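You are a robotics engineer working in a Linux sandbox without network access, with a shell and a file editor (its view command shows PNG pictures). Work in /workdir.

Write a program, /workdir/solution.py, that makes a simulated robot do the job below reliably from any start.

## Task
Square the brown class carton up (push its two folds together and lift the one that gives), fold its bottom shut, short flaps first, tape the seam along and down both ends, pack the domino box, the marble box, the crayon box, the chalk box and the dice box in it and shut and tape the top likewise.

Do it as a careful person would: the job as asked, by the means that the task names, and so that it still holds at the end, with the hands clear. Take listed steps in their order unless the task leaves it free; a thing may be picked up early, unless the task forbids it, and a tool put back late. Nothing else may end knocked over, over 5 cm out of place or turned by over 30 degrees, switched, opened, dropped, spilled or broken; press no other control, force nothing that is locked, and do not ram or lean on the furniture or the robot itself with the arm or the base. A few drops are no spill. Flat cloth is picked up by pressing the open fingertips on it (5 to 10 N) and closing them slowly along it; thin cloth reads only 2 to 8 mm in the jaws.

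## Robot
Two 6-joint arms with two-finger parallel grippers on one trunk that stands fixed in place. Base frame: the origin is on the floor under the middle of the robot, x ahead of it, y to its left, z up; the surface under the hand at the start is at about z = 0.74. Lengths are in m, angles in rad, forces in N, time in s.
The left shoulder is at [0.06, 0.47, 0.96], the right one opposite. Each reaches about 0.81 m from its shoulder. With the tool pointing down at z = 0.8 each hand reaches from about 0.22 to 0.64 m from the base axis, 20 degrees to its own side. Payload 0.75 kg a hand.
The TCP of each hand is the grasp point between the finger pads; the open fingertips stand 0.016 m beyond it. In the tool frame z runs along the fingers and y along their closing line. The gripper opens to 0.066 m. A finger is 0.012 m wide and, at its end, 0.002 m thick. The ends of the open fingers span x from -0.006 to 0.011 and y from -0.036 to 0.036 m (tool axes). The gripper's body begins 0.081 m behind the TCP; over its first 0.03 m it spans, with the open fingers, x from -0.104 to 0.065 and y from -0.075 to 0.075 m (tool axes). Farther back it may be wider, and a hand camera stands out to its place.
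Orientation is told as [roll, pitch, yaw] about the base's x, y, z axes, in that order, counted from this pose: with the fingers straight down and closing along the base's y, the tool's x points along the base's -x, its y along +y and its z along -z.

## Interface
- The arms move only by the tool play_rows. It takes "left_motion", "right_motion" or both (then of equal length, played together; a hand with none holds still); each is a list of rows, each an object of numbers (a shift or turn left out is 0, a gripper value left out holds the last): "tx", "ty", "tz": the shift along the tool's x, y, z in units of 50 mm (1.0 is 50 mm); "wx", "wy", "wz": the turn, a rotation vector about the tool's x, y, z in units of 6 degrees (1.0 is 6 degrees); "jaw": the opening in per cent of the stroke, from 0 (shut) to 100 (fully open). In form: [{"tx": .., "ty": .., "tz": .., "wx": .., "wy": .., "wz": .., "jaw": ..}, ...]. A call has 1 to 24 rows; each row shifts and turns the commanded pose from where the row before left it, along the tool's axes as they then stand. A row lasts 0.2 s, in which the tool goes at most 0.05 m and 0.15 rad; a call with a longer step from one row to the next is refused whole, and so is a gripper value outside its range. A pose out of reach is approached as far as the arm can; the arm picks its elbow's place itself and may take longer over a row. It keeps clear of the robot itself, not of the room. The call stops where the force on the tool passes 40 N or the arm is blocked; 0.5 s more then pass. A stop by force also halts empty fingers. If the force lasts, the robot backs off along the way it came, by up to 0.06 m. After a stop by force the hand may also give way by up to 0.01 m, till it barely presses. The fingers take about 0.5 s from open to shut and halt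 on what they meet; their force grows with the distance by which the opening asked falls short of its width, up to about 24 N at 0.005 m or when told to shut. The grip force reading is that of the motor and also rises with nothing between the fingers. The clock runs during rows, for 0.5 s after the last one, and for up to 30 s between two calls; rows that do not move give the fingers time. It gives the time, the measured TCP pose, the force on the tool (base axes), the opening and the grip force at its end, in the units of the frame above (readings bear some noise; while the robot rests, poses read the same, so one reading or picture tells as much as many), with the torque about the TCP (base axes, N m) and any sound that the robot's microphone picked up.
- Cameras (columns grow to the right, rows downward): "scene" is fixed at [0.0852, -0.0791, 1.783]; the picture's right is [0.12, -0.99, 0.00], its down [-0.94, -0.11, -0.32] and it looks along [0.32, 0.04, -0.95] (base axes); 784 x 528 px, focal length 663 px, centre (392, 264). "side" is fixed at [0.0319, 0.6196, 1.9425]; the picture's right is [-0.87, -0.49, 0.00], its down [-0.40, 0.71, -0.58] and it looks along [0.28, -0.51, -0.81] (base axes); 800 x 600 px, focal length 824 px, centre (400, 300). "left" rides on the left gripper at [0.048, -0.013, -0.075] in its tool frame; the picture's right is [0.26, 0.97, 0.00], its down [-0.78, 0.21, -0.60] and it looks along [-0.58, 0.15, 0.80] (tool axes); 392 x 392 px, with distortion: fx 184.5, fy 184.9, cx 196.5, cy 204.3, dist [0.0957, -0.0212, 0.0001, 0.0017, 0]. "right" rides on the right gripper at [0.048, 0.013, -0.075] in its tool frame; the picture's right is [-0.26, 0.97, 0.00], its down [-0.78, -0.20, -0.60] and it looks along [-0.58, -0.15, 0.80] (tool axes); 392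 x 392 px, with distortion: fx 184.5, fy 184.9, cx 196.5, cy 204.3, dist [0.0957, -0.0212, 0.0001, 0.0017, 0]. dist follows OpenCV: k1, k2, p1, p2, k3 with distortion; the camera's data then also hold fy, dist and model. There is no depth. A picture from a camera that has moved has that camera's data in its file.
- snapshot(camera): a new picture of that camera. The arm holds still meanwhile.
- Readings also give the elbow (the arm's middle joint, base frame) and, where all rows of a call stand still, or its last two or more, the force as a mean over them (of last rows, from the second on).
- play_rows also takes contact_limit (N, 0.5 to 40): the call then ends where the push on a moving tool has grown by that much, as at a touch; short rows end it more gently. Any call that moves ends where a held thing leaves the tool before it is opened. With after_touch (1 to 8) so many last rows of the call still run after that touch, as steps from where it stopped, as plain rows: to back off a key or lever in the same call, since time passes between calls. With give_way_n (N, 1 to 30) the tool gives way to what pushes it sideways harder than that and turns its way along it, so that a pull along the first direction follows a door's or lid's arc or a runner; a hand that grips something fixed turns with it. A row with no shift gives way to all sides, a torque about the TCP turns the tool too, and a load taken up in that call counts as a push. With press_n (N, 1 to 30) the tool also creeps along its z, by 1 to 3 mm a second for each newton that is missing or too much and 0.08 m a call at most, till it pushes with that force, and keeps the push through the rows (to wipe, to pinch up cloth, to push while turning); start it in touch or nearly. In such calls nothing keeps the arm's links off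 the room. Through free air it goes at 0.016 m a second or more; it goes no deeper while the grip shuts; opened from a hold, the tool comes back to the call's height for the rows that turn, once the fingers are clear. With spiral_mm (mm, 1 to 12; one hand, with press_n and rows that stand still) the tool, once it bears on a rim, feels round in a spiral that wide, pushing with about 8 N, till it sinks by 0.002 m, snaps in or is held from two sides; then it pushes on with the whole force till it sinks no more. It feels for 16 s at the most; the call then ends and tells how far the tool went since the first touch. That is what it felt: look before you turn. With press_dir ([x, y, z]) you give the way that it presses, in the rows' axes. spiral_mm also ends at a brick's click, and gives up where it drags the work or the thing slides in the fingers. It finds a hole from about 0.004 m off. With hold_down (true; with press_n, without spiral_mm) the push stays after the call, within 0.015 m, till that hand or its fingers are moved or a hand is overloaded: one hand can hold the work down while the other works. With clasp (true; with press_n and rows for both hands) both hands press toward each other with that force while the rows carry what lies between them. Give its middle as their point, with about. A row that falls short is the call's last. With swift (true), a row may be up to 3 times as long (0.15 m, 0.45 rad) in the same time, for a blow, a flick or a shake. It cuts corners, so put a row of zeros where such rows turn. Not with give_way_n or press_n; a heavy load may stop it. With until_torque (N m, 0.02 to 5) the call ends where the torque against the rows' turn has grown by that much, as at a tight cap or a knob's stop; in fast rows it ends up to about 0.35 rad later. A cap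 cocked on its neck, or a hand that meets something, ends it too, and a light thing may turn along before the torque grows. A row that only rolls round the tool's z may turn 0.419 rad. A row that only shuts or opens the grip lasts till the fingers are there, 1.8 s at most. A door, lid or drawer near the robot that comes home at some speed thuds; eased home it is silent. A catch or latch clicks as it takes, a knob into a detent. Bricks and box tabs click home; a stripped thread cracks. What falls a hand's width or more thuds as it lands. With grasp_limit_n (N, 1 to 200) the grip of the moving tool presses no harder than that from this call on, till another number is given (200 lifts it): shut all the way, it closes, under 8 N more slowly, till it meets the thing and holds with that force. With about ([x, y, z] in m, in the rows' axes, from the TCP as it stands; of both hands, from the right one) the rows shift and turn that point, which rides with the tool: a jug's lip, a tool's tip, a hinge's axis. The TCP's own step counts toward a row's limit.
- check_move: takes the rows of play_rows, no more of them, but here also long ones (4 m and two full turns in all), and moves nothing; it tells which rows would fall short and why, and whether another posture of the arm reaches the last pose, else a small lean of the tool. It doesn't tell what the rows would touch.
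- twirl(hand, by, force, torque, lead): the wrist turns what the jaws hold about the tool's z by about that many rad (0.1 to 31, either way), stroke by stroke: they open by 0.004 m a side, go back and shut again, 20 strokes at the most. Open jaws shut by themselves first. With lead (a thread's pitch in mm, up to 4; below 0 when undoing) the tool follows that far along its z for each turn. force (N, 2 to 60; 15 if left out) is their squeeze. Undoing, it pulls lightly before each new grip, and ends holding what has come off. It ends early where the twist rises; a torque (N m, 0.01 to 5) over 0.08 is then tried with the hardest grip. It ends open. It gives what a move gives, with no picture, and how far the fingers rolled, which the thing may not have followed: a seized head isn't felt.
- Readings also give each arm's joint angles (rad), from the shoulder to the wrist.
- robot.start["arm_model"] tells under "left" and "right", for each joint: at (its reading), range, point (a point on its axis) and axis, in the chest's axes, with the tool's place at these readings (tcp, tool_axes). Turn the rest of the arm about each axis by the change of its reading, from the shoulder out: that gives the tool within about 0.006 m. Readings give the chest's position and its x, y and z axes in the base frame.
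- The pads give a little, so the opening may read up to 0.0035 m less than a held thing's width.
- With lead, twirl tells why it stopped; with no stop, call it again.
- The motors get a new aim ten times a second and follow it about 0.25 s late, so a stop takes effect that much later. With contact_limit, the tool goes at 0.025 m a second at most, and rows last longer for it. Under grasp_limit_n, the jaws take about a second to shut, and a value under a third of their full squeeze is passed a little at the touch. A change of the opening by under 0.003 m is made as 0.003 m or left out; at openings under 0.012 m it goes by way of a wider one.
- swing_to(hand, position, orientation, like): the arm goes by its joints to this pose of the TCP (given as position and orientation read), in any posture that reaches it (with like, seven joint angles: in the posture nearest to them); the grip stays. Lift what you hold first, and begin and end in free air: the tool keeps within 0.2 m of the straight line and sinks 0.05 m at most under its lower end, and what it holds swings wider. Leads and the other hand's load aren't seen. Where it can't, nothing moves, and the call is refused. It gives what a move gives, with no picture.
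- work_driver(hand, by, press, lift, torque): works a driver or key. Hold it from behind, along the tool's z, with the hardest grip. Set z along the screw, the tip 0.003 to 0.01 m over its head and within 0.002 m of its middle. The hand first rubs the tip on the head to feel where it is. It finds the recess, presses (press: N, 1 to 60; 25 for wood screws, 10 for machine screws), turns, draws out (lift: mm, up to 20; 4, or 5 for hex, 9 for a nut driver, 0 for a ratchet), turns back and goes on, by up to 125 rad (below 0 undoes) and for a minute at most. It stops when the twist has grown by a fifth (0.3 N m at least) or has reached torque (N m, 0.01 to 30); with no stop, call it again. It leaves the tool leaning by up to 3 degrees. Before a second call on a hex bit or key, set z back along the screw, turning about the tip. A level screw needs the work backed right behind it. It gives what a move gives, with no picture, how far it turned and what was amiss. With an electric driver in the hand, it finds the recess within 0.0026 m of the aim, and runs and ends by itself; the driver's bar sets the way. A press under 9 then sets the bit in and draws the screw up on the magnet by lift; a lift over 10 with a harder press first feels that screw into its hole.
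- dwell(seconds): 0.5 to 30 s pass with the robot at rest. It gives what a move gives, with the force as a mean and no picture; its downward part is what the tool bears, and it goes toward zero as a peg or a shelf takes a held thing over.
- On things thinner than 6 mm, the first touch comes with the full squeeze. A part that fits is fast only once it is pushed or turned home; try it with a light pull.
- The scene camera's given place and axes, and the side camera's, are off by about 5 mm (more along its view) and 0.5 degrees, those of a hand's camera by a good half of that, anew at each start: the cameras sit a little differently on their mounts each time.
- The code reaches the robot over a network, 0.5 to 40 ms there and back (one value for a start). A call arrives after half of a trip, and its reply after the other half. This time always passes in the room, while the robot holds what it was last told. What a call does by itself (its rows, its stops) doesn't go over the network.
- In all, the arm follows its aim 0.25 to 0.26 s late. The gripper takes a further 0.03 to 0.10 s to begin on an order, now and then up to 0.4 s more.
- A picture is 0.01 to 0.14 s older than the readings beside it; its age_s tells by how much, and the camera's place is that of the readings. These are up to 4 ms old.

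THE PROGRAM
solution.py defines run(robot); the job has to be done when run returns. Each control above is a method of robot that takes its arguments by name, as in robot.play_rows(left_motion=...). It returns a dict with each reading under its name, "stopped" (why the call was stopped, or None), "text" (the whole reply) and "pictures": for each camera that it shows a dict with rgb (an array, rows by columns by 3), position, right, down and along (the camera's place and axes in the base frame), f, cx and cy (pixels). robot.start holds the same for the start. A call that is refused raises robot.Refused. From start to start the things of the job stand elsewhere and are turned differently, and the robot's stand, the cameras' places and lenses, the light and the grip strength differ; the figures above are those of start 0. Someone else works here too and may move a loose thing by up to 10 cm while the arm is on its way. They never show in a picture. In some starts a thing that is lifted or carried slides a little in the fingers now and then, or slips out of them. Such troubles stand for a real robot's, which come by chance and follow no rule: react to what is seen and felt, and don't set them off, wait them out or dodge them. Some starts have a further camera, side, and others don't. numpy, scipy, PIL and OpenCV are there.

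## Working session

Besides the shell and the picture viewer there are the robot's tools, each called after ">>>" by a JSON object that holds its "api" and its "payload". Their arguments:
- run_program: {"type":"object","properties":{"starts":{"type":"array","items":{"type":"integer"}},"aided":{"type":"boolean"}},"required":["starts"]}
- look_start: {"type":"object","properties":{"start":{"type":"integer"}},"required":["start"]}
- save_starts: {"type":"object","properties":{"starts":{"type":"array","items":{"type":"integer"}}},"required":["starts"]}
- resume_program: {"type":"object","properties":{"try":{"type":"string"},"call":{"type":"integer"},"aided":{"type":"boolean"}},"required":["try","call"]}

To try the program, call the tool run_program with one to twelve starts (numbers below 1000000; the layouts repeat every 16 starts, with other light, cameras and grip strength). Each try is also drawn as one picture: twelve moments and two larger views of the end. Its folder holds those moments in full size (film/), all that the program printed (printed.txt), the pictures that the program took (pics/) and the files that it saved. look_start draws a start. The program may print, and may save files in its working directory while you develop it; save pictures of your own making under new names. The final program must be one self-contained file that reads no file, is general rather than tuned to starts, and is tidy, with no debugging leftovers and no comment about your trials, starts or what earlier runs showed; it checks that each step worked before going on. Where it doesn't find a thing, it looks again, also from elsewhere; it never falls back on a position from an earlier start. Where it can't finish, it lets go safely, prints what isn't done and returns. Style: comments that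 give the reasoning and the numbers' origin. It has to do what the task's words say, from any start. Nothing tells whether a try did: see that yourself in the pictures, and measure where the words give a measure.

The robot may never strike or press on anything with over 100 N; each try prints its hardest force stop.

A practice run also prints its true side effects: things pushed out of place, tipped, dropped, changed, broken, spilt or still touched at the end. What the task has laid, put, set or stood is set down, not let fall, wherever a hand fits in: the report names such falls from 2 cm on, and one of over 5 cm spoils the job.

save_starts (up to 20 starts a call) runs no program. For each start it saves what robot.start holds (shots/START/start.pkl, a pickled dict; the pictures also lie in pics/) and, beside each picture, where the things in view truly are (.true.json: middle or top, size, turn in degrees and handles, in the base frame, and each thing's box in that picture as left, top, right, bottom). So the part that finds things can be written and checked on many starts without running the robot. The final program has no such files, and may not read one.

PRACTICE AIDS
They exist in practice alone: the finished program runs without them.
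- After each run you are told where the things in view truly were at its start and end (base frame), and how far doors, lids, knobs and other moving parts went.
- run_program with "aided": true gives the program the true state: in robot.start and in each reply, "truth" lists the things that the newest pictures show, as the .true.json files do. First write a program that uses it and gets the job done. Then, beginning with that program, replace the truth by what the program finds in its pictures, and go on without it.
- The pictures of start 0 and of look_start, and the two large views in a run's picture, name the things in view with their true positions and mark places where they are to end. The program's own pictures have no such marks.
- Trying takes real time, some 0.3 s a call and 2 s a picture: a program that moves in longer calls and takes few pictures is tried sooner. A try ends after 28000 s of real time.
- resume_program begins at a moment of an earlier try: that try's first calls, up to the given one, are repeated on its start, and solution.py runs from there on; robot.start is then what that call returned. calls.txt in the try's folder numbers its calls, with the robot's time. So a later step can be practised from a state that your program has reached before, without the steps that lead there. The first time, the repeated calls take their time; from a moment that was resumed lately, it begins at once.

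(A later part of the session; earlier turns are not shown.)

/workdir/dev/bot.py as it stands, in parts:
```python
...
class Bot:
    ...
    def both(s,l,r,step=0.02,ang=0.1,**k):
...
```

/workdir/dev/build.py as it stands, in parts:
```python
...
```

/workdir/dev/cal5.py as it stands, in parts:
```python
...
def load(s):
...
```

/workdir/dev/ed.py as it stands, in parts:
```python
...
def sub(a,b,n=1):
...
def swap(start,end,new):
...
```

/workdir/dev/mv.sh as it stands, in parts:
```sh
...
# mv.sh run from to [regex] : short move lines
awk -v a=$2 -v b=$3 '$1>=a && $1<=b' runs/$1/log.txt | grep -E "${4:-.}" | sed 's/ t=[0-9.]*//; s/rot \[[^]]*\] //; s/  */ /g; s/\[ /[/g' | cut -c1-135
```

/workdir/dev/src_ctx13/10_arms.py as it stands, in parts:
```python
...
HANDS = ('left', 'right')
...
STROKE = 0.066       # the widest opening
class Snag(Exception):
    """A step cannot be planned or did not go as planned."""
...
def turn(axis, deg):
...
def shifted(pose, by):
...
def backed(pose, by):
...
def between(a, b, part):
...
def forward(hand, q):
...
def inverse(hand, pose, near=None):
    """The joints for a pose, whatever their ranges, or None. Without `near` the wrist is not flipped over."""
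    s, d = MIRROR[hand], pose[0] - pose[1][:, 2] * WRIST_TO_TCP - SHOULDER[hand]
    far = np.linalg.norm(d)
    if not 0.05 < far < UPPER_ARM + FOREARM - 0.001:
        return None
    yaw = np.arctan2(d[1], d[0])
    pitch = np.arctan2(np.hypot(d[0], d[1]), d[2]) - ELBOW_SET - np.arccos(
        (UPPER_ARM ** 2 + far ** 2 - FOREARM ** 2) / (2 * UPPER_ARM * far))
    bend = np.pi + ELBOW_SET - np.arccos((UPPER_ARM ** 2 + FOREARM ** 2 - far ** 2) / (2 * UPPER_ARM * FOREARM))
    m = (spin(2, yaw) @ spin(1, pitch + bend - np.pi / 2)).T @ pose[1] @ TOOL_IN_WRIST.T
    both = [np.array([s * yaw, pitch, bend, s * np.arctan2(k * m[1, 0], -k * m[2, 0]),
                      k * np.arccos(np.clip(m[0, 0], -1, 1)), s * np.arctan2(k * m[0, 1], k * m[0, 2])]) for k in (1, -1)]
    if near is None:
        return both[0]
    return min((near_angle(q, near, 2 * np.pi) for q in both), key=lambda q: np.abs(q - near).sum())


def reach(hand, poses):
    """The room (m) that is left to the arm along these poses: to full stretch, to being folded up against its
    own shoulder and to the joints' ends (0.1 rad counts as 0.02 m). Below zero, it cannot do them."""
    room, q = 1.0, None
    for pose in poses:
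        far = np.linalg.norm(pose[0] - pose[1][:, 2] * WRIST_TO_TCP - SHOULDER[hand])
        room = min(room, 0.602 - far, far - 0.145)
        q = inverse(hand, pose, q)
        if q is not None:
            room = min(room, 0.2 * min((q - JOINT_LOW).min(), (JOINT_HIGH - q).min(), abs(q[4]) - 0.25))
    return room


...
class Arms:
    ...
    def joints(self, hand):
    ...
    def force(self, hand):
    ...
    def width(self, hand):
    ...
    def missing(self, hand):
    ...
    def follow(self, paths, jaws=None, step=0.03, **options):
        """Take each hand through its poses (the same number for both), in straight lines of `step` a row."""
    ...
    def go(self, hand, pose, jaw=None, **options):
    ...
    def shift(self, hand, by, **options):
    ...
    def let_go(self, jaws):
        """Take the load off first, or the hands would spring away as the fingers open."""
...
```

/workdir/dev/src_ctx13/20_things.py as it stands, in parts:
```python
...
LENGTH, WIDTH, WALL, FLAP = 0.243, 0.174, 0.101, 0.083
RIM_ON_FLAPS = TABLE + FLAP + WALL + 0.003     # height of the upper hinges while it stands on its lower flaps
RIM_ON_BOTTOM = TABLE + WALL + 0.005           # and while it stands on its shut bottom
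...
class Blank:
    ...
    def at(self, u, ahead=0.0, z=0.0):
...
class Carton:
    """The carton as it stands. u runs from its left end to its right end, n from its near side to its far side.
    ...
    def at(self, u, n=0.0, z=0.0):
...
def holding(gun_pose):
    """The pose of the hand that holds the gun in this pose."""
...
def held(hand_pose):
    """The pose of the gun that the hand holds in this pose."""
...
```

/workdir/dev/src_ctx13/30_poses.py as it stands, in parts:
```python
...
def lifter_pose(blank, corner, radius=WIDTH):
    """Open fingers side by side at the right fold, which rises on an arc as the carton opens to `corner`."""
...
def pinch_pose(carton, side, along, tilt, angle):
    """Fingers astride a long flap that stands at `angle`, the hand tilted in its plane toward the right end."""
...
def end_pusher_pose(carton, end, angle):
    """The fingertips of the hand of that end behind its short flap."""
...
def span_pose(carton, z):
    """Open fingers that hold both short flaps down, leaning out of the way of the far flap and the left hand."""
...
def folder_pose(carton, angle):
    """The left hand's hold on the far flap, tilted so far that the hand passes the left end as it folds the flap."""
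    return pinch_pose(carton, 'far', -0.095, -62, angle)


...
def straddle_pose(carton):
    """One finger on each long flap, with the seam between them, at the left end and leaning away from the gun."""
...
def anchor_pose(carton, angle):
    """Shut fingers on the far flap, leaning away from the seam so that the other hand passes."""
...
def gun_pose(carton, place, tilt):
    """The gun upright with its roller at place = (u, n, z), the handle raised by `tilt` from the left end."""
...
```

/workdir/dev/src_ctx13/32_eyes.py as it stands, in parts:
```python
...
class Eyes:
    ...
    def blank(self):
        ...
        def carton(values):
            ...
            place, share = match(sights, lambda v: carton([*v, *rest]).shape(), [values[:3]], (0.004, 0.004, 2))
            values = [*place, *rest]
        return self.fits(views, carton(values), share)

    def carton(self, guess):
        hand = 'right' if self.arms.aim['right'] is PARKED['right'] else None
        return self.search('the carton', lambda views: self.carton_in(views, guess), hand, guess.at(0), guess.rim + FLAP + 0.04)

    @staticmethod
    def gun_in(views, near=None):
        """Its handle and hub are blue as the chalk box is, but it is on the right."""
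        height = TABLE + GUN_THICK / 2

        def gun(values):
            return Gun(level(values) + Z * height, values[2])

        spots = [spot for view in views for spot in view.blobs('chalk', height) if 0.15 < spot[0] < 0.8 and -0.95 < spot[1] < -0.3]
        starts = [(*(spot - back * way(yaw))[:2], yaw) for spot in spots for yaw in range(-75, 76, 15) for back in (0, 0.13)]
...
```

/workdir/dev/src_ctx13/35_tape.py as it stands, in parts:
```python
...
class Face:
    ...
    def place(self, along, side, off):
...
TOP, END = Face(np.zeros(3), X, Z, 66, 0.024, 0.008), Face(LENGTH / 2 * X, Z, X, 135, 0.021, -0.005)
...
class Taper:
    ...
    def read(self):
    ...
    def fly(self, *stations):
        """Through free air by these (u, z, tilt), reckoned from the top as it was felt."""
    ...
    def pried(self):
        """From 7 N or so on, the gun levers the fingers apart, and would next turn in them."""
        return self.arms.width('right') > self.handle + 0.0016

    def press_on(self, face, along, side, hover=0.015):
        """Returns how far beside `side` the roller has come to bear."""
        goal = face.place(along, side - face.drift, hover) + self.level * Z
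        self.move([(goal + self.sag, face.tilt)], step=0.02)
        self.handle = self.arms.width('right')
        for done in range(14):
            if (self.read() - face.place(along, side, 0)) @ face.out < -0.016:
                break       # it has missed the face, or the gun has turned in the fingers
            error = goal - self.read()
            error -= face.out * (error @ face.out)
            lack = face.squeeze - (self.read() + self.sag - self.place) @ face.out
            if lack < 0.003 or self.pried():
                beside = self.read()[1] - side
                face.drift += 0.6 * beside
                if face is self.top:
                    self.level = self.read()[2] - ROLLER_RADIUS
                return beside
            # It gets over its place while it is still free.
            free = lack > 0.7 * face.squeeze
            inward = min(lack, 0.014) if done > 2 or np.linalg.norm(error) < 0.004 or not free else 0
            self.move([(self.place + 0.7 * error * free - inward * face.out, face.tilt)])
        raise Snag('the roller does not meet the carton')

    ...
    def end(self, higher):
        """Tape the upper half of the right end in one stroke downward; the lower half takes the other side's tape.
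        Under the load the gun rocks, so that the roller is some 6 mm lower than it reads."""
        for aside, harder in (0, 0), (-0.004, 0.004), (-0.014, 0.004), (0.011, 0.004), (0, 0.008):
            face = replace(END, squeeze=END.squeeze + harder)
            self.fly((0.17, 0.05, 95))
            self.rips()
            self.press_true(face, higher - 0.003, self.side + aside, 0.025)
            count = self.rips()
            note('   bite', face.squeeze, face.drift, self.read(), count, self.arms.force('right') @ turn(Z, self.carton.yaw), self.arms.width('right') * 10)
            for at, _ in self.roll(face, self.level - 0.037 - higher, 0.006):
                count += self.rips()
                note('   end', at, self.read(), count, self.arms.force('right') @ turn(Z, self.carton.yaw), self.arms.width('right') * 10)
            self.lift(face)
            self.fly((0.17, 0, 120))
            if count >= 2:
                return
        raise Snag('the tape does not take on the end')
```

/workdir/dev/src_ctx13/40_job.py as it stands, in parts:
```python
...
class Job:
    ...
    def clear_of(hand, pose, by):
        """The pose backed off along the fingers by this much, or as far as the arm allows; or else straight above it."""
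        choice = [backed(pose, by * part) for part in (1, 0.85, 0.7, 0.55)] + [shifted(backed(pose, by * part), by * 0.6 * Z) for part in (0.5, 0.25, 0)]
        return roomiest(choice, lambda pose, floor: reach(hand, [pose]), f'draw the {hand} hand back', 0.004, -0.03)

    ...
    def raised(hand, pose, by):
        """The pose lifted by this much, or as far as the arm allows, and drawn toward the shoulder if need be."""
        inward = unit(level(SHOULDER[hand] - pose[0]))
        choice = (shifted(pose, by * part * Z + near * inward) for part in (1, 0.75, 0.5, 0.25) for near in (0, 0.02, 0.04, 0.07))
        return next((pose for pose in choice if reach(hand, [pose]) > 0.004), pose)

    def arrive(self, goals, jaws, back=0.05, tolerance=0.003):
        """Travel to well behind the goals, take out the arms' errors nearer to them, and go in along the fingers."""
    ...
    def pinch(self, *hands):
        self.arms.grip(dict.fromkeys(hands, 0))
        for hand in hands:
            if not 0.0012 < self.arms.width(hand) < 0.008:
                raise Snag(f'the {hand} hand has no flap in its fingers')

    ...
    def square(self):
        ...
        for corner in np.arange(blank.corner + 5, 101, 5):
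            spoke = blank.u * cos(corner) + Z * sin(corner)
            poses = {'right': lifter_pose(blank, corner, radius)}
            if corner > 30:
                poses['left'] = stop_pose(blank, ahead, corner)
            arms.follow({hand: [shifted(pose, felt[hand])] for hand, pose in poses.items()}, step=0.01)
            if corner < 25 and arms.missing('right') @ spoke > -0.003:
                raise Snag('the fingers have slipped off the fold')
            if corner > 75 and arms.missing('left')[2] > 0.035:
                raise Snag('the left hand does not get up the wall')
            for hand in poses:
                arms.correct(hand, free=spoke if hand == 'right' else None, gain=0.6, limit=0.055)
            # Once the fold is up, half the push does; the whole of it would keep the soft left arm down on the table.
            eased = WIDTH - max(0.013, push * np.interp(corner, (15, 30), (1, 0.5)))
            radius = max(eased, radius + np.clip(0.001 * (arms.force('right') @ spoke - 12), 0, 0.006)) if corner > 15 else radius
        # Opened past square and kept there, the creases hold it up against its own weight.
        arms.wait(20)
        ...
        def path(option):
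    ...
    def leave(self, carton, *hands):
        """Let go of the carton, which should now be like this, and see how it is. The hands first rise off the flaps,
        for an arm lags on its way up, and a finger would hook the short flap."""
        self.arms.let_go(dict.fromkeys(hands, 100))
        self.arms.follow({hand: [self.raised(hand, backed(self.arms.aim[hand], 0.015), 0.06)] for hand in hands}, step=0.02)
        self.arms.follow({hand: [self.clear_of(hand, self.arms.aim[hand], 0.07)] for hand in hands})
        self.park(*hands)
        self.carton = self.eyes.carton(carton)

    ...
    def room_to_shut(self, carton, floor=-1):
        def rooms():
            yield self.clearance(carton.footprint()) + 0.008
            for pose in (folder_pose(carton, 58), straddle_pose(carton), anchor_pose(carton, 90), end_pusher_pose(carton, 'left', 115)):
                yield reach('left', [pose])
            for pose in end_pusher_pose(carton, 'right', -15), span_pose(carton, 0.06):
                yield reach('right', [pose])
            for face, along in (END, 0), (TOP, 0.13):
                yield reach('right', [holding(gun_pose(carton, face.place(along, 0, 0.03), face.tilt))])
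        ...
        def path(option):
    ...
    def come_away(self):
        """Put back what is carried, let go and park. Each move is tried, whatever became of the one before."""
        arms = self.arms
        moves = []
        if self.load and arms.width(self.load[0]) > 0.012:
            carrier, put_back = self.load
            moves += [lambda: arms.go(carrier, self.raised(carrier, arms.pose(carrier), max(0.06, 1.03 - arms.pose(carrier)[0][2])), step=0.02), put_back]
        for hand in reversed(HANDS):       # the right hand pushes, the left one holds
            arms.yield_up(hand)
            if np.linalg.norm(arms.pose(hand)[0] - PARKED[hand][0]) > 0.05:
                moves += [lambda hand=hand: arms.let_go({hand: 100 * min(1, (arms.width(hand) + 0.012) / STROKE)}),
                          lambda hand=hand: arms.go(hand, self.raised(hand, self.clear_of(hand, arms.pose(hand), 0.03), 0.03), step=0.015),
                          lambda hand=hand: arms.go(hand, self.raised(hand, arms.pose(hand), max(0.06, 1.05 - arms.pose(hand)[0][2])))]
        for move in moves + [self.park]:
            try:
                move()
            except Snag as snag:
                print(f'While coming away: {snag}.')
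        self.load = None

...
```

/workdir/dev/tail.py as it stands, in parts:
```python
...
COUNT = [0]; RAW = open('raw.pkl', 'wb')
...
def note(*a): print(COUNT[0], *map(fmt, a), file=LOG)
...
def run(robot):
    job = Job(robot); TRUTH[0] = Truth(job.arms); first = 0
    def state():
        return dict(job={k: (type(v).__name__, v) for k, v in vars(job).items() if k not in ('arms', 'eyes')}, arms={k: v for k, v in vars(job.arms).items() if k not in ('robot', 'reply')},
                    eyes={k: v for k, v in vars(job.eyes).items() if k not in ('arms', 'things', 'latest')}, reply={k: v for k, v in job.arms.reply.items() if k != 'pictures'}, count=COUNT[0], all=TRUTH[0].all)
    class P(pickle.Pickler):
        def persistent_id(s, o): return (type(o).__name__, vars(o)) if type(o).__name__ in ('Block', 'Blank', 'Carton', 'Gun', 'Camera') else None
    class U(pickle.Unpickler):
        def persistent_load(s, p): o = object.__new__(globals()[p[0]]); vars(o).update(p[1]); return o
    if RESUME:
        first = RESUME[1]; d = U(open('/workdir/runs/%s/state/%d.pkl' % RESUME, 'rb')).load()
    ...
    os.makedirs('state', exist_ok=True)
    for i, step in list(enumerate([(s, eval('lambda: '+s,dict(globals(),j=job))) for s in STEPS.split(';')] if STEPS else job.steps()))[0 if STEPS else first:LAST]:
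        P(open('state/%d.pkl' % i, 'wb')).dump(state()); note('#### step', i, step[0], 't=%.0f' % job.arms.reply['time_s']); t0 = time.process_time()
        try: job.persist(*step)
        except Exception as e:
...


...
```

```bash
cd /workdir; cat > /tmp/e1.py <<'E'
exec(open('dev/ed.py').read())
sub('''    """The joints for a pose, whatever their ranges, or None. Without `near` the wrist is not flipped over."""''',
    '''    """The joints for a pose, whatever their ranges, or None. The wrist can take a pose in two ways: the one nearer
    to `near` is given, or else the usual one, unless the wrist is nearly straight and would be wound up twice."""''')
sub('''        return both[0]
''','''        return both[bool(both[0][4] < 0.8 and abs(both[0][3]) + abs(both[0][5]) > 4.4)]
''')
sub('''def reach(hand, poses):
    """The room (m) that is left to the arm along these poses: to full stretch, to being folded up against its
    own shoulder and to the joints' ends (0.1 rad counts as 0.02 m). Below zero, it cannot do them."""''',
'''def reach(hand, poses, least_bend=0.25):
    """The room (m) that is left to the arm along these poses: to full stretch, to being folded up against its own
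    shoulder, to the joints' ends and to a straight wrist (0.1 rad counts as 0.02 m). Below zero, it cannot do them."""''')
sub("abs(q[4]) - 0.25))","abs(q[4]) - least_bend))")
swap('''        """The pose backed off along the fingers by this much, or as far as the arm allows; or else''','''    @staticmethod
    def raised''','''        """The pose backed off along the fingers by this much, or as far as the arm allows; or else one above it."""
        choice = [backed(pose, by * part) for part in (1, 0.85, 0.7, 0.55, 0.4)] + [shifted(backed(pose, by * part), by * 0.6 * Z) for part in (0.25, 0)]
        return next((each for each in choice if reach(hand, [each], -1) > 0.004), pose)

''')
sub("return next((pose for pose in choice if reach(hand, [pose]) > 0.004), pose)\n\n    def arrive","return next((each for each in choice if reach(hand, [each], -1) > 0.004), pose)\n\n    def arrive")
sub('''        self.arms.let_go(dict.fromkeys(hands, 100))
        self.arms.follow({hand: [self.raised(''','''        self.carton = carton
        self.arms.let_go(dict.fromkeys(hands, 100))
        self.arms.follow({hand: [self.raised(''')
sub("return pinch_pose(carton, 'far', -0.095, -62, angle)","return pinch_pose(carton, 'far', -0.095, -67, angle)")
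sub('''            for pose in (folder_pose(carton, 58), straddle_pose(carton), anchor_pose(carton, 90), end_pusher_pose(carton, 'left', 115)):
''','''            yield reach('left', [folder_pose(carton, angle) for angle in range(-12, 59, 14)], 0)
            for pose in straddle_pose(carton), anchor_pose(carton, 90), end_pusher_pose(carton, 'left', 115):
''')
sub("if not 0.0012 < self.arms.width(hand) < 0.008:","if not 0.0012 < self.arms.width(hand) < 0.012:")
sub('''            if corner > 75 and arms.missing('left')[2] > 0.035:''','''            if 25 < corner < 45 and arms.force('right') @ blank.u > 13.5:      # an opening carton takes about 7 N here
                arms.go('right', shifted(lifter_pose(blank, 5, WIDTH + 0.005), felt['right']), step=0.012)
                raise Snag('the carton rises without opening')
            if corner > 75 and arms.missing('left')[2] > 0.035:''')
sub('''                moves += [lambda hand=hand: arms.let_go({hand: 100 * min(1, (arms.width(hand) + 0.012) / STROKE)}),''',
'''                opening = arms.width(hand) + (0.045 if 0.0012 < arms.width(hand) < 0.012 else 0.012)       # a flap needs more than a box
                moves += [lambda hand=hand, opening=opening: arms.let_go({hand: 100 * min(1, opening / STROKE)}),''')
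sub("return self.arms.width('right') > self.handle + 0.0016","return self.arms.width('right') > self.handle + 0.0005")
sub('''            if (self.read() - face.place(along, side, 0)) @ face.out < -0.016:
''','''            if (self.read() - face.place(along, side, 0)) @ face.out < -0.02:
''')
sub('''                note('   end', at,''','''                # The push falls off as the arm sinks, and is made up.
                if self.arms.force('right') @ self.carton.u < 6 and not self.pried():
                    self.place = self.place - 0.0012 * face.out
                note('   end', at,''')
sub("self.fly((0.17, 0, 120))","self.fly((0.17, -0.025, 105))      # at full stretch the arm cannot lift the gun, so it draws in first")
E
python3 /tmp/e1.py; grep -n "def move" -A14 src/35_tape.py | head -20; cat dev/bn.py
```

```text
44:    def move(self, stations, step=0.012):
45-        """Send the roller on straight lines through these (place, tilt)."""
46-        poses = []
47-        for place, tilt in stations:
48-            for part in np.linspace(0, 1, 2 + int(abs(tilt - self.tilt) / 8))[1:]:
49-                # Beyond the right end the arm is at full stretch; with the gun less steep the hand stays nearer.
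50-                choice = [holding(gun_pose(self.carton, self.place + part * (place - self.place), self.tilt + part * (tilt - self.tilt) - less))
51-                          for less in range(0, 25, 2)]
52-                poses.append(next((pose for pose in choice if reach('right', [pose]) > 0.005), choice[0]))
53-            self.place, self.tilt = place, tilt
54-        self.arms.follow({'right': poses}, step=step)
55-
56-    def fly(self, *stations):
57-        """Through free air by these (u, z, tilt), reckoned from the top as it was felt."""
58-        self.move([(np.array([u, self.side, z + self.level]) + self.sag, tilt) for u, z, tilt in stations], step=0.02)
import sys; sys.path.insert(0,'/workdir/dev')
from off import *
G['END'].tilt=135
def parts(c):
    L=[reach('left',[p]) for p in (folder_pose(c,58),straddle_pose(c),anchor_pose(c),anchor_pose(c,90,0.052,-0.05),end_pusher_pose(c,'left',115))]
    R=[reach('right',[p]) for p in (end_pusher_pose(c,'right',-15),span_pose(c,0.06))]
    T=[reach('right',[holding(gun_pose(c,f.place(a,0,o),t))]) for f,a,o,t in ((END,-0.005,0.03,135),(END,-0.06,0.03,135),(TOP,0.13,0.03,66),(TOP,0.15,0.05,90),(TOP,0.15,0.03,110))]
    return np.round(np.array(L+R+T)*1000).astype(int)
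for rim in (RIM_ON_FLAPS,RIM_ON_BOTTOM):
  print(rim)
  for yaw in (-42,-46,-50,-54):
    for x,y in ((0.365,-0.165),(0.38,-0.165),(0.38,-0.15),(0.395,-0.16)):
        print(yaw,x,y,parts(Carton(np.array([x,y,0]),yaw,rim)))
```

```bash
cd /workdir; cat > dev/bn.py <<'E'
import sys; sys.path.insert(0,'/workdir/dev')
from off import *
def parts(c):
    L=[reach('left',[backed(folder_pose(c,-12),0.11)]+[folder_pose(c,a) for a in range(-12,59,14)],0)]+[reach('left',[p]) for p in (straddle_pose(c),anchor_pose(c,90),end_pusher_pose(c,'left',115))]
    R=[reach('right',[p]) for p in (end_pusher_pose(c,'right',-15),span_pose(c,0.06))]
    T=[reach('right',[holding(gun_pose(c,f.place(a,0,o),t))]) for f,a,o,t in ((END,0,0.03,135),(TOP,0.13,0.03,66))]
    return np.round(np.array(L+R+T)*1000).astype(int), inverse('left',backed(folder_pose(c,-12),0.11))[3:].round(1)
for rim in (RIM_ON_FLAPS,RIM_ON_BOTTOM):
  print(rim)
  for yaw in (-42,-47,-52):
    for x,y in ((0.36,-0.165),(0.37,-0.165),(0.385,-0.16),(0.397,-0.194)):
        print(yaw,x,y,*parts(Carton(np.array([x,y,0]),yaw,rim)))
E
python3 dev/bn.py; python3 dev/build.py 100_start8 13 -l 14
```

```text
0.9269999999999999
-42 0.36 -0.165 [ 66  79  73  68  81 160  33 120] [-1.9  0.4  2.3]
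-42 0.37 -0.165 [ 62  78  67  65  73 153  23 119] [-1.9  0.4  2.3]
-42 0.385 -0.16 [ 56  74  62  65  59 140  10 119] [-2.   0.3  2.3]
-42 0.397 -0.194 [ 52  63  28  30  60 147  -6 115] [-1.9  0.3  2.2]
-47 0.36 -0.165 [ 45  61  61  76  93 165  62 128] [ 0.9 -0.2 -0.6]
-47 0.37 -0.165 [ 42  60  55  73  85 158  52 126] [ 0.9 -0.2 -0.6]
-47 0.385 -0.16 [ 37  56  49  73  70 145  39 125] [ 0.7 -0.2 -0.4]
-47 0.397 -0.194 [ 29  72  16  37  72 152  22 119] [ 0.9 -0.2 -0.6]
-52 0.36 -0.165 [ 30  44  47  68 105 170  91 138] [ 0.  -0.2  0.2]
-52 0.37 -0.165 [ 30  44  41  69  97 163  82 136] [-0.1 -0.1  0.3]
-52 0.385 -0.16 [ 31  41  35  68  83 149  70 134] [-0.4 -0.2  0.6]
-52 0.397 -0.194 [ 18  58   2  43  83 157  51 126] [-0.3 -0.1  0.5]
0.846
-42 0.36 -0.165 [ 83  52  80  64 112 153  54  68] [ 0.8 -0.6 -0.3]
-42 0.37 -0.165 [ 83  50  78  64 104 156  44  67] [ 0.7 -0.5 -0.3]
-42 0.385 -0.16 [ 84  46  73  60  89 161  30  67] [ 0.7 -0.5 -0.2]
-42 0.397 -0.194 [ 65  59  38  40  90 166  13  61] [ 0.7 -0.5 -0.3]
-47 0.36 -0.165 [ 85  32  72  48 125 144  84  78] [ 0.4 -0.5 -0.1]
-47 0.37 -0.165 [ 82  30  65  47 116 147  74  76] [ 0.4 -0.5 -0. ]
-47 0.385 -0.16 [ 79  26  60  45 101 152  60  75] [ 0.3 -0.4  0. ]
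-47 0.397 -0.194 [ 64  40  26  47 102 157  42  67] [ 0.4 -0.4 -0. ]
-52 0.36 -0.165 [ 78  13  58  33 138 135 115  91] [ 0.  -0.4  0.2]
-52 0.37 -0.165 [ 76  11  52  34 129 138 105  89] [-0.  -0.4  0.3]
-52 0.385 -0.16 [ 73   8  46  32 114 143  92  87] [-0.2 -0.4  0.3]
-52 0.397 -0.194 [ 58  23  12  53 115 148  72  76] [-0.1 -0.4  0.3]
resume 100_start8 call 971
```

>>> {"api": "resume_program", "payload": {"try": "100_start8", "call": 971, "aided": true}}

```text
start 8: the program ran to its end; ended at 2171 s after 373 calls; force stops 0; side effects: none; picture: runs/101_start8/film.png
truly, at the start (base frame, m): brown class carton middle [0.438, -0.16, 0.742], turned -100.0 degrees; domino box middle [0.448, 0.252, 0.767], turned 175.0 degrees; brown class carton inside top [0.394, -0.152, 0.828], turned -100.0 degrees; marble box middle [0.583, 0.259, 0.768], turned 168.0 degrees; crayon box middle [0.556, 0.091, 0.763], turned 170.0 degrees; chalk box middle [0.434, 0.153, 0.762], turned 177.0 degrees; dice box middle [0.567, 0.176, 0.765], turned 174.0 degrees; brown class carton left bottom flap middle [0.355, -0.11, 0.749], turned to 0.0 degrees (shut 90.0, open 0.0); brown class carton front bottom flap middle [0.345, -0.144, 0.742], turned to 0.0 degrees (shut 90.0, open 0.0); brown class carton left wall middle [0.444, -0.125, 0.749], turned to 2.0 degrees (shut 90.0, open 0.0); brown class carton back bottom flap middle [0.316, -0.311, 0.752], turned to 0.0 degrees (shut 90.0, open 0.0); brown class carton left top flap middle [0.533, -0.141, 0.749], turned to 0.0 degrees (shut 90.0, open 0.0); brown class carton front top flap middle [0.53, -0.176, 0.742], turned to 0.0 degrees (shut 90.0, open 0.0); brown class carton back wall middle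 [0.409, -0.327, 0.752], turned to 178.0 degrees (shut 90.0, open 0.0); brown class carton right bottom flap middle [0.314, -0.347, 0.745], turned to -0.0 degrees (shut 90.0, open 0.0); brown class carton right wall middle [0.403, -0.362, 0.745], turned to 2.0 degrees (shut 90.0, open 0.0)
truly, at the end (base frame, m): brown class carton middle [0.35, -0.245, 0.792], turned 135.0 degrees; domino box middle [0.351, -0.174, 0.765], turned -45.0 degrees; brown class carton inside top [0.411, -0.183, 0.748], turned 135.0 degrees; marble box middle [0.393, -0.1, 0.766], turned 134.0 degrees; crayon box middle [0.483, -0.186, 0.761], turned -46.0 degrees; chalk box middle [0.424, -0.249, 0.76], turned 134.0 degrees; dice box middle [0.474, -0.184, 0.791], turned -44.0 degrees
truly, parts that move: brown class carton left bottom flap turns from 90 (shut) to 0 (open) degrees: 0 at the start, -1.4 to 125.6 on the way, 89.7 at the end; brown class carton front bottom flap turns from 90 (shut) to 0 (open) degrees: 0 at the start, -27.9 to 90.3 on the way, 90 at the end; brown class carton left wall turns from 90 (shut) to 0 (open) degrees: 2 at the start, 2 to 135 on the way, 88.5 at the end; brown class carton back bottom flap turns from 90 (shut) to 0 (open) degrees: 0 at the start, -29.1 to 90.3 on the way, 90 at the end; brown class carton left top flap turns from 90 (shut) to 0 (open) degrees: 0 at the start, -1.2 to 109.9 on the way, 89.7 at the end; brown class carton front top flap turns from 90 (shut) to 0 (open) degrees: 0 at the start, -19.8 to 90.3 on the way, 89.8 at the end; brown class carton back wall turns from 90 (shut) to 0 (open) degrees: 178 at the start, 45 to 178 on the way, 91.5 at the end; brown class carton right bottom flap turns from 90 (shut) to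 0 (open) degrees: -0 at the start, -3.3 to 116.9 on the way, 89.7 at the end
Trying to shut the top and tape one half of it: stopped in row 5 (right hand): the arm was blocked; the commanded pose is now the measured one.
Trying to shut the top and tape one half of it: stopped in row 6 (right hand): the held thing left the tool; the commanded pose is now the measured one.
Trying to shut the top and tape one half of it: stopped in row 5 (right hand): the arm was blocked; the commanded pose is now the measured one.
Trying to shut the top and tape one half of it: stopped in row 5 (right hand): the arm was blocked; the commanded pose is now the measured one.
failed 13 Snag('stopped in row 5 (right hand): the arm was blocked; the commanded pose is now the measured one')
```

```bash
cd /workdir; grep -E "SNAG|==|room|seam|bite" runs/101_start8/log.txt | cut -c1-230; N=$(grep -E "SNAG" runs/101_start8/log.txt | head -1 | cut -d' ' -f1);  awk -v a=$((N-4)) -v b=$N '$1>=a && $1<=b' runs/101_start8/log.txt | grep -v "!! heard" | sed 's/ t=[0-9.]*//; s/  */ /g; s/\[ /[/g' | cut -c1-150; awk '$1>=998 && $1<=1016' runs/101_start8/log.txt | grep "~ l" | sed 's/ t=[0-9.]*//; s/  */ /g; s/\[ /[/g; s/bias \[[^]]*\]//' | cut -c1-150
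```

```text
971 room 0.028 0.004
984 == short in t=1651 C(0.378,-0.165 y-47.3 c91 L120 R108 Nnan Fnan) l miss [6 0 5] F [ 1 -1  3] w 0.0330 r miss [ 3 -4  2] F [0 3 3] w 0.0331
990 room 0.027 0.018
1007 == far in t=1719 C(0.383,-0.174 y-46.8 c92 L100 R90 N-7 F58) l miss [-2  6 -1] F [ 2 -2  7] w 0.0025 r miss [0 1 3] F [-1  3  2] w 0.0655
1088 seam 0.011 -0.001
1096    bite 0.021 -0.005 [ 0.129  0.011 -0.005] 1 [11.25   3.432 -4.8  ] 0.218
1107 SNAG shut the top and tape one half of it stopped in row 5 (right hand): the arm was blocked; the commanded pose is now the measured one move:1177 < fly:1181 < end:1293 < tape_half:1832
1108 == snag t=1853 C(0.411,-0.182 y-44.6 c92 L90 Rnan N90 F90) l miss [ 0  1 -8] F [0 1 2] w 0.0660 r miss [0 0 0] F [-3  1 -2] w 0.0218
1128 room 0.014 0.012
1150 SNAG shut the top and tape one half of it stopped in row 6 (right hand): the held thing left the tool; the commanded pose is now the measured one take_gun:1803 < tape_half:1828
1151 == snag t=1917 C(0.411,-0.183 y-44.6 c92 L90 Rnan N90 F90) l miss [-2  2 -8] F [0 1 4] w 0.0659 r miss [0 0 0] F [0 0 0] w 0.0000
1162 room 0.014 0.012
1216 seam 0.011 -0.003
1224    bite 0.021 -0.004 [ 0.128  0.013 -0.007] 1 [ 9.401  3.352 -4.4  ] 0.218
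1235 SNAG shut the top and tape one half of it stopped in row 5 (right hand): the arm was blocked; the commanded pose is now the measured one move:1177 < fly:1181 < end:1293 < tape_half:1832
1236 == snag t=2021 C(0.410,-0.182 y-44.7 c92 L90 R90 N90 F90) l miss [ 0  0 -8] F [0 2 3] w 0.0660 r miss [0 0 0] F [-5  1 -1] w 0.0218
1255 room 0.017 0.012
1304 seam 0.011 -0.003
1312    bite 0.021 -0.004 [ 0.132  0.013 -0.01 ] 1 [ 9.041  3.893 -3.7  ] 0.218
1322 SNAG shut the top and tape one half of it stopped in row 5 (right hand): the arm was blocked; the commanded pose is now the measured one move:1177 < fly:1181 < end:1293 < tape_half:1832
1323 == snag t=2135 C(0.410,-0.182 y-44.6 c92 L90 Rnan N90 F90) l miss [ 0  0 -8] F [-1  1  1] w 0.0660 r miss [0 0 0] F [-5  1 -2] w 0.0218
1103 ~ r at [0.632 -0.363 0.933] miss [-5 20 11] rot [1 2 1] bias [0 0 0] F [3 -5 -2] w 0.0218 q [-0.1 0.8 1. 1.1 1.4 -0.9]
1103 end -0.033 [0.127 0.014 -0.033] 3 [6.19 -1.55 -2.4 ] 0.218
1104 ~ r at [0.632 -0.363 0.929] miss [-5 19 9] rot [1 2 0] bias [0 0 0] F [4 -3 -3] w 0.0218 q [-0.1 0.8 1. 1.1 1.4 -0.9]
1104 end -0.037 [0.127 0.014 -0.037] 3 [4.534 0.325 -3.3 ] 0.218
1105 ~ r at [0.631 -0.363 0.923] miss [-5 20 8] rot [1 2 0] bias [0 0 0] F [5 -4 -2] w 0.0218 q [-0.1 0.8 1.1 1.1 1.4 -0.9]
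1105 end -0.043 [0.127 0.014 -0.043] 3 [6.161 0.361 -2.4 ] 0.218
1106 ~ r at [0.653 -0.369 0.917] miss [3 -2 15] rot [0 0 0] bias [0 0 0] F [-6 1 -4] w 0.0218 q [-0.1 1. 0.8 1.1 1.5 -0.8]
1107 !! stopped in row 5 (right hand): the arm was blocked; the commanded pose is now the measured one
1107 ~ r at [0.64 -0.364 0.882] miss [-32 24 135] rot [-16 -22 1] bias [0 0 0] F [-3 1 -2] w 0.0218 q [-0.1 0.9 1. 1. 1.4 -0.9]
1107 SNAG shut the top and tape one half of it stopped in row 5 (right hand): the arm was blocked; the commanded pose is now the measured one move:117
998 ~ l at [0.328 0.059 0.95 ] miss [-2 1 -1] rot [0 0 0]  F [1 0 1] w 0.0660 q [1. 0.2 2.3 0.2 -0.5 0.1]
999 ~ l at [0.356 0.019 0.923] miss [3 -3 3] rot [0 0 0]  F [-1 1 1] w 0.0660 q [1. 0.3 2.1 0.2 -0.5 0.1]
1000 ~ l at [0.36 0.016 0.925] miss [0 0 1] rot [0 0 0]  F [0 2 0] w 0.0660 q [1. 0.3 2.1 0.2 -0.4 0.1]
1001 ~ l at [0.385 -0.02 0.905] miss [2 -1 2] rot [0 0 0]  F [-1 3 0] w 0.0660 q [1. 0.5 1.9 0.2 -0.4 0.1]
1002 ~ l at [0.388 -0.022 0.905] miss [0 0 2] rot [0 0 0]  F [-1 3 1] w 0.0660 q [1. 0.5 1.9 0.2 -0.4 0.1]
1003 ~ l at [0.385 -0.025 0.907] miss [2 4 0] rot [0 -1 0]  F [-2 1 1] w 0.0025 q [1. 0.5 1.9 0.2 -0.4 0.1]
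1004 ~ l at [0.369 -0.041 0.909] miss [-1 2 -1] rot [1 -1 0]  F [0 -1 0] w 0.0026 q [1.1 0.5 1.8 0.9 -0.5 -0.8]
1005 ~ l at [0.352 -0.061 0.899] miss [-2 5 -1] rot [0 -2 1]  F [-2 6 8] w 0.0027 q [1.3 0.6 1.7 1.1 -0.7 -1.4]
1006 ~ l at [0.338 -0.075 0.881] miss [-2 6 -1] rot [0 0 1]  F [2 -2 7] w 0.0025 q [1.3 0.8 1.6 1.2 -0.9 -1.8]
1009 ~ l at [0.344 -0.064 0.895] miss [3 5 1] rot [-1 1 1]  F [6 -10 4] w 0.0025 q [1.3 0.7 1.7 1.2 -0.8 -1.5]
1010 ~ l at [0.346 -0.067 0.893] miss [-1 3 1] rot [-1 -1 2]  F [-2 8 8] w 0.0029 q [1.3 0.7 1.7 1.1 -0.7 -1.5]
1011 ~ l at [0.347 -0.066 0.894] miss [-2 3 1] rot [-1 -1 1]  F [0 1 0] w 0.0461 q [1.3 0.7 1.7 1.1 -0.7 -1.5]
1012 ~ l at [0.286 -0.036 0.892] miss [5 7 23] rot [-2 -3 2]  F [1 -3 -3] w 0.0461 q [1.4 0.5 1.9 1.2 -0.7 -1.5]
1013 ~ l at [0.412 -0.003 0.962] miss [-1 -1 3] rot [0 0 0]  F [-3 1 -1] w 0.0000 q [0.7 0.6 1.3 0.9 1. -2.2]
1014 ~ l at [0.402 -0.047 0.925] miss [0 -1 0] rot [0 0 1]  F [-2 2 0] w 0.0000 q [0.8 0.7 1.2 0.9 1. -2.2]
1015 ~ l at [0.398 -0.062 0.91 ] miss [1 -1 1] rot [0 0 1]  F [-3 3 -1] w 0.0000 q [0.8 0.8 1.1 0.9 0.9 -2.2]
1016 ~ l at [0.393 -0.072 0.905] miss [-6 -2 -1] rot [0 1 0]  F [-1 2 1] w 0.0000 q [0.8 0.8 1.1 0.9 0.9 -2.2]
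```

```bash
cd /workdir; cat > dev/exp.py <<'E'

def restore(j, run, call):
    f = open('/workdir/runs/%s/raw.pkl' % run, 'rb')
    while True:
        d = pickle.load(f)
        if d['call'] == call: break
    a = j.arms; a.sent = d['sent']; COUNT[0] = call
    for h in HANDS:
        q = inverse(h, a.sent[h], a.joints(h)); a.aim[h] = forward(h, q + a.offsets[h]); a.bias[h] = np.zeros(3), np.eye(3)
def exp1(j):
    restore(j, '101_start8', 1106); a = j.arms
    for k in range(8):
        a.shift('right', 0.01 * Z, step=0.01); note('q', a.joints('right'), 'cmd', inverse('right', a.aim['right']), a.reply['right_torque'])
    for k in range(2):
        a.shift('right', -0.04 * Z, step=0.02); note('q', a.joints('right'), 'cmd', inverse('right', a.aim['right']))
    a.shift('right', 0.08 * Z, step=0.01); note('q', a.joints('right'), 'cmd', inverse('right', a.aim['right']))
    a.shift('right', -0.08 * Z, step=0.02)
    a.shift('right', 0.08 * Z, step=0.02); note('q', a.joints('right'), 'cmd', inverse('right', a.aim['right']))
E
sed -n 1,3p runs/101_start8/calls.txt | cut -c1-150; wc -l runs/101_start8/calls.txt; grep -n -m3 -E "blocked" runs/101_start8/calls.txt | cut -c1-200; python3 dev/build.py 101_start8 13 -s "exp1(j)"; sed -i 's/        try: job.persist(\*step)/        try: step[1]() if STEPS else job.persist(*step)/' dev/tail.py; python3 dev/build.py 101_start8 13 -s "exp1(j)"
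```

```text
1 4.2 s play_rows
2 4.2 s snapshot
3 9.7 s play_rows
1344 runs/101_start8/calls.txt
resume 101_start8 call 971
resume 101_start8 call 971
```

>>> {"api": "resume_program", "payload": {"try": "101_start8", "call": 1106, "aided": true}}

```text
start 8: the program ran to its end; ended at 1866 s after 13 calls; force stops 0; side effects: class carton back top is still touched; class carton front top is still touched; class gun is still touched; picture: runs/102_start8/film.png
truly, at the start (base frame, m): brown class carton middle [0.438, -0.16, 0.742], turned -100.0 degrees; domino box middle [0.448, 0.252, 0.767], turned 175.0 degrees; brown class carton inside top [0.394, -0.152, 0.828], turned -100.0 degrees; marble box middle [0.583, 0.259, 0.768], turned 168.0 degrees; crayon box middle [0.556, 0.091, 0.763], turned 170.0 degrees; chalk box middle [0.434, 0.153, 0.762], turned 177.0 degrees; dice box middle [0.567, 0.176, 0.765], turned 174.0 degrees; brown class carton left bottom flap middle [0.355, -0.11, 0.749], turned to 0.0 degrees (shut 90.0, open 0.0); brown class carton front bottom flap middle [0.345, -0.144, 0.742], turned to 0.0 degrees (shut 90.0, open 0.0); brown class carton left wall middle [0.444, -0.125, 0.749], turned to 2.0 degrees (shut 90.0, open 0.0); brown class carton back bottom flap middle [0.316, -0.311, 0.752], turned to 0.0 degrees (shut 90.0, open 0.0); brown class carton left top flap middle [0.533, -0.141, 0.749], turned to 0.0 degrees (shut 90.0, open 0.0); brown class carton front top flap middle [0.53, -0.176, 0.742], turned to 0.0 degrees (shut 90.0, open 0.0); brown class carton back wall middle [0.409, -0.327, 0.752], turned to 178.0 degrees (shut 90.0, open 0.0); brown class carton right bottom flap middle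 [0.314, -0.347, 0.745], turned to -0.0 degrees (shut 90.0, open 0.0); brown class carton right wall middle [0.403, -0.362, 0.745], turned to 2.0 degrees (shut 90.0, open 0.0)
truly, at the end (base frame, m): brown class carton middle [0.351, -0.246, 0.792], turned 136.0 degrees; dice box middle [0.475, -0.185, 0.791], turned -44.0 degrees; brown class carton right top flap middle [0.355, -0.127, 0.839], turned to 90.0 degrees (shut 90.0, open 0.0); brown class carton right wall middle [0.324, -0.097, 0.792], turned to 88.5 degrees (shut 90.0, open 0.0); blue tape gun middle [0.627, -0.372, 0.927], turned 141.0 degrees; brown class carton back top flap middle [0.44, -0.15, 0.843], turned to 90.3 degrees (shut 90.0, open 0.0); brown class carton front top flap middle [0.382, -0.215, 0.843], turned to 90.3 degrees (shut 90.0, open 0.0); brown class carton back wall middle [0.47, -0.119, 0.792], turned to 91.5 degrees (shut 90.0, open 0.0); brown class carton left top flap middle [0.466, -0.239, 0.839], turned to 90.0 degrees (shut 90.0, open 0.0); brown class carton left wall middle [0.498, -0.268, 0.792], turned to 88.5 degrees (shut 90.0, open 0.0); carton leaflet middle [0.774, -0.195, 0.873], turned -94.0 degrees; goods board middle [0.502, 0.184, 0.744], turned 82.0 degrees
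truly, parts that move: brown class carton left bottom flap turns from 90 (shut) to 0 (open) degrees: 0 at the start, 0 to 89.7 on the way, 89.7 at the end; brown class carton front bottom flap turns from 90 (shut) to 0 (open) degrees: 0 at the start, 0 to 90 on the way, 90 at the end; brown class carton left wall turns from 90 (shut) to 0 (open) degrees: 2 at the start, 2 to 88.6 on the way, 88.5 at the end; brown class carton back bottom flap turns from 90 (shut) to 0 (open) degrees: 0 at the start, 0 to 90 on the way, 90 at the end; brown class carton left top flap turns from 90 (shut) to 0 (open) degrees: 0 at the start, -0.6 to 109.9 on the way, 90 at the end; brown class carton front top flap turns from 90 (shut) to 0 (open) degrees: 0 at the start, -7.2 to 90.3 on the way, 90.3 at the end; brown class carton back wall turns from 90 (shut) to 0 (open) degrees: 178 at the start, 91.4 to 178 on the way, 91.5 at the end; brown class carton right bottom flap turns from 90 (shut) to 0 (open) degrees: -0 at the start, -0 to 89.7 on the way, 89.7 at the end
```

```bash
cd /workdir; sed 's/ t=[0-9.]*//; s/  */ /g; s/\[ /[/g; s/bias \[[^]]*\]//; s/ q \[[^]]*\]$//' runs/102_start8/log.txt | cut -c1-150
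```

```text
971 #### step 0 exp1(j)
1107 ~ r at [0.654 -0.369 0.923] miss [1 -2 18] rot [-1 -1 0]  F [-4 2 -4] w 0.0218
1107 q [-0.122 0.983 0.765 1.05 1.486 -0.743] cmd [-0.124 0.96 0.743 1.042 1.497 -0.717] [-0.06, -0.21, -0.05]
1108 ~ r at [0.654 -0.369 0.93 ] miss [2 -2 21] rot [0 -1 -1]  F [-4 1 -4] w 0.0218
1108 q [-0.122 0.983 0.742 1.046 1.507 -0.722] cmd [-0.124 0.953 0.724 1.04 1.511 -0.695] [-0.05, -0.19, -0.08]
1109 ~ r at [0.655 -0.369 0.935] miss [1 -2 26] rot [0 -1 0]  F [-1 1 -4] w 0.0218
1109 q [-0.122 0.983 0.723 1.044 1.515 -0.699] cmd [-0.124 0.947 0.702 1.039 1.525 -0.671] [-0.05, -0.21, -0.08]
1110 ~ r at [0.655 -0.369 0.942] miss [1 -2 30] rot [-1 -2 0]  F [0 0 -5] w 0.0218
1110 q [-0.122 0.983 0.702 1.044 1.529 -0.673] cmd [-0.124 0.942 0.677 1.038 1.54 -0.645] [-0.02, -0.24, -0.11]
1111 ~ r at [0.655 -0.37 0.951] miss [1 -1 31] rot [-1 -2 -1]  F [-1 1 -5] w 0.0218
1111 q [-0.123 0.984 0.67 1.043 1.549 -0.649] cmd [-0.124 0.94 0.648 1.037 1.556 -0.618] [-0.09, -0.19, -0.13]
1112 ~ r at [0.656 -0.371 0.96 ] miss [0 0 31] rot [-1 -2 0]  F [0 0 -5] w 0.0218
1112 q [-0.125 0.984 0.639 1.043 1.566 -0.617] cmd [-0.124 0.94 0.615 1.037 1.573 -0.59 ] [-0.07, -0.23, -0.07]
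1113 ~ r at [0.657 -0.371 0.971] miss [-1 0 31] rot [-1 -2 0]  F [0 0 -5] w 0.0218
1113 q [-0.125 0.984 0.604 1.043 1.578 -0.586] cmd [-0.124 0.943 0.576 1.037 1.591 -0.559] [0.0, -0.23, -0.06]
1114 ~ r at [0.657 -0.371 0.98 ] miss [-1 0 32] rot [-1 -2 0]  F [-1 0 -5] w 0.0218
1114 q [-0.125 0.986 0.569 1.043 1.596 -0.561] cmd [-0.124 0.949 0.53 1.039 1.611 -0.525] [-0.04, -0.22, -0.07]
1115 ~ r at [0.655 -0.371 0.95 ] miss [0 0 22] rot [0 -1 -1]  F [4 0 -3] w 0.0218
1115 q [-0.125 0.983 0.674 1.041 1.545 -0.661] cmd [-0.124 0.942 0.677 1.038 1.54 -0.645]
1116 ~ r at [0.655 -0.37 0.92 ] miss [1 -1 12] rot [0 0 -1]  F [1 -1 -3] w 0.0218
1116 q [-0.123 0.995 0.751 1.044 1.491 -0.755] cmd [-0.124 0.969 0.759 1.043 1.485 -0.739]
1117 ~ r at [0.658 -0.371 0.984] miss [-3 1 28] rot [0 -2 0]  F [-1 1 -5] w 0.0218
1117 q [-0.125 0.993 0.541 1.041 1.603 -0.546] cmd [-0.124 0.949 0.53 1.039 1.611 -0.525]
1118 ~ r at [0.654 -0.371 0.918] miss [2 0 13] rot [0 -1 0]  F [1 -1 -3] w 0.0218
1119 ~ r at [0.656 -0.371 0.981] miss [-1 0 31] rot [-1 -2 0]  F [0 1 -5] w 0.0218
1119 q [-0.125 0.988 0.562 1.043 1.603 -0.554] cmd [-0.124 0.949 0.53 1.039 1.611 -0.525]
1119 #### end 1
```

```bash
cd /workdir; cat >> dev/exp.py <<'E'
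def exp2(j):
    restore(j, '101_start8', 1106); a = j.arms; c = Carton(np.array([0.411, -0.182, 0]), -44.6, RIM_ON_BOTTOM)
    start = a.aim['right']; goal = holding(gun_pose(c, np.array([0.17, 0.011, -0.015]), 105))
    def show(): note('q', a.joints('right'), 'cmd', inverse('right', a.aim['right']))
    for k in range(1, 7):
        a.go('right', between(start, goal, k / 6), step=0.02); show()
    for step in 0.01, 0.014, 0.02, 0.03:
        a.go('right', start, step=0.02); show()
        try: a.go('right', goal, step=step); show()
        except Snag as e: note('SNAG', step, e); show()
E
python3 dev/build.py 101_start8 13 -s "exp2(j)"
```

```text
resume 101_start8 call 971
```

>>> {"api": "resume_program", "payload": {"try": "101_start8", "call": 1106, "aided": true}}

```text
start 8: the program ran to its end; ended at 1854 s after 2 calls; force stops 0; side effects: class carton back top is still touched; class gun is still touched; picture: runs/103_start8/film.png
truly, at the start (base frame, m): brown class carton middle [0.438, -0.16, 0.742], turned -100.0 degrees; domino box middle [0.448, 0.252, 0.767], turned 175.0 degrees; brown class carton inside top [0.394, -0.152, 0.828], turned -100.0 degrees; marble box middle [0.583, 0.259, 0.768], turned 168.0 degrees; crayon box middle [0.556, 0.091, 0.763], turned 170.0 degrees; chalk box middle [0.434, 0.153, 0.762], turned 177.0 degrees; dice box middle [0.567, 0.176, 0.765], turned 174.0 degrees; brown class carton left bottom flap middle [0.355, -0.11, 0.749], turned to 0.0 degrees (shut 90.0, open 0.0); brown class carton front bottom flap middle [0.345, -0.144, 0.742], turned to 0.0 degrees (shut 90.0, open 0.0); brown class carton left wall middle [0.444, -0.125, 0.749], turned to 2.0 degrees (shut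 90.0, open 0.0); brown class carton back bottom flap middle [0.316, -0.311, 0.752], turned to 0.0 degrees (shut 90.0, open 0.0); brown class carton left top flap middle [0.533, -0.141, 0.749], turned to 0.0 degrees (shut 90.0, open 0.0); brown class carton front top flap middle [0.53, -0.176, 0.742], turned to 0.0 degrees (shut 90.0, open 0.0); brown class carton back wall middle [0.409, -0.327, 0.752], turned to 178.0 degrees (shut 90.0, open 0.0); brown class carton right bottom flap middle [0.314, -0.347, 0.745], turned to -0.0 degrees (shut 90.0, open 0.0); brown class carton right wall middle [0.403, -0.362, 0.745], turned to 2.0 degrees (shut 90.0, open 0.0)
truly, at the end (base frame, m): brown class carton middle [0.351, -0.246, 0.792], turned 136.0 degrees; brown class carton right top flap middle [0.355, -0.127, 0.839], turned to 90.0 degrees (shut 90.0, open 0.0); brown class carton right wall middle [0.324, -0.097, 0.792], turned to 88.5 degrees (shut 90.0, open 0.0); blue tape gun middle [0.607, -0.368, 0.829], turned 143.0 degrees; brown class carton back top flap middle [0.44, -0.15, 0.843], turned to 90.3 degrees (shut 90.0, open 0.0); brown class carton front top flap middle [0.382, -0.216, 0.843], turned to 90.3 degrees (shut 90.0, open 0.0); brown class carton back wall middle [0.47, -0.119, 0.792], turned to 91.5 degrees (shut 90.0, open 0.0); brown class carton left top flap middle [0.466, -0.239, 0.839], turned to 90.0 degrees (shut 90.0, open 0.0); brown class carton left wall middle [0.498, -0.268, 0.792], turned to 88.5 degrees (shut 90.0, open 0.0); carton leaflet middle [0.774, -0.195, 0.873], turned -94.0 degrees; goods board middle [0.502, 0.184, 0.744], turned 82.0 degrees
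truly, parts that move: brown class carton left bottom flap turns from 90 (shut) to 0 (open) degrees: 0 at the start, 0 to 0 on the way, 0 at the end; brown class carton front bottom flap turns from 90 (shut) to 0 (open) degrees: 0 at the start, 0 to 0 on the way, 0 at the end; brown class carton left wall turns from 90 (shut) to 0 (open) degrees: 2 at the start, 2 to 88.5 on the way, 88.5 at the end; brown class carton back bottom flap turns from 90 (shut) to 0 (open) degrees: 0 at the start, 0 to 0 on the way, 0 at the end; brown class carton left top flap turns from 90 (shut) to 0 (open) degrees: 0 at the start, 0 to 90 on the way, 90 at the end; brown class carton front top flap turns from 90 (shut) to 0 (open) degrees: 0 at the start, 0 to 90.3 on the way, 90.3 at the end; brown class carton back wall turns from 90 (shut) to 0 (open) degrees: 178 at the start, 91.5 to 178 on the way, 91.5 at the end; brown class carton right bottom flap turns from 90 (shut) to 0 (open) degrees: -0 at the start, -0 to -0 on the way, -0 at the end
failed 0 Snag('stopped in row 2 (right hand): the arm was blocked; the commanded pose is now the measured one')
```

```bash
cd /workdir; sed 's/ t=[0-9.]*//; s/  */ /g; s/\[ /[/g; s/bias \[[^]]*\]//; s/ q \[[^]]*\]$//' runs/103_start8/log.txt | cut -c1-130
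```

```text
971 #### step 0 exp2(j)
1107 ~ r at [0.644 -0.366 0.896] miss [4 -1 49] rot [-1 -4 -1]  F [12 -1 -7] w 0.0218
1107 q [-0.109 0.949 0.897 1.011 1.416 -0.825] cmd [-0.109 0.859 0.897 1.003 1.411 -0.809]
1108 !! heard: snap
1108 !! stopped in row 2 (right hand): the arm was blocked; the commanded pose is now the measured one
1108 ~ r at [0.636 -0.364 0.883] miss [3 2 75] rot [-3 -8 0]  F [-5 2 -1] w 0.0218
1108 FAILED Snag('stopped in row 2 (right hand): the arm was blocked; the commanded pose is now the measured one') play:266 < foll
```

```bash
cd /workdir; cat >> dev/exp.py <<'E'
def exp3(j):
    restore(j, '101_start8', 1106); a = j.arms; c = Carton(np.array([0.411, -0.182, 0]), -44.6, RIM_ON_BOTTOM)
    def show(): note('q', a.joints('right')[1:3], 'cmd', inverse('right', a.aim['right'])[1:3], 'roller', (held(a.pose('right'))[0] - c.at(0)) @ turn(Z, c.yaw))
    show(); a.shift('right', 0.09 * Z, step=0.02); show()
    start = a.aim['right']; goal = holding(gun_pose(c, np.array([0.17, 0.011, 0.07]), 105))
    for k in range(1, 7):
        a.go('right', between(start, goal, k / 6), step=0.02); show()
    for step in 0.02, 0.03:
        a.go('right', start, step=0.02); show()
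        try: a.go('right', goal, step=step); show()
        except Snag as e: note('SNAG', step, e); show()
E
python3 dev/build.py 101_start8 13 -s "exp3(j)"
```

```text
resume 101_start8 call 971
```

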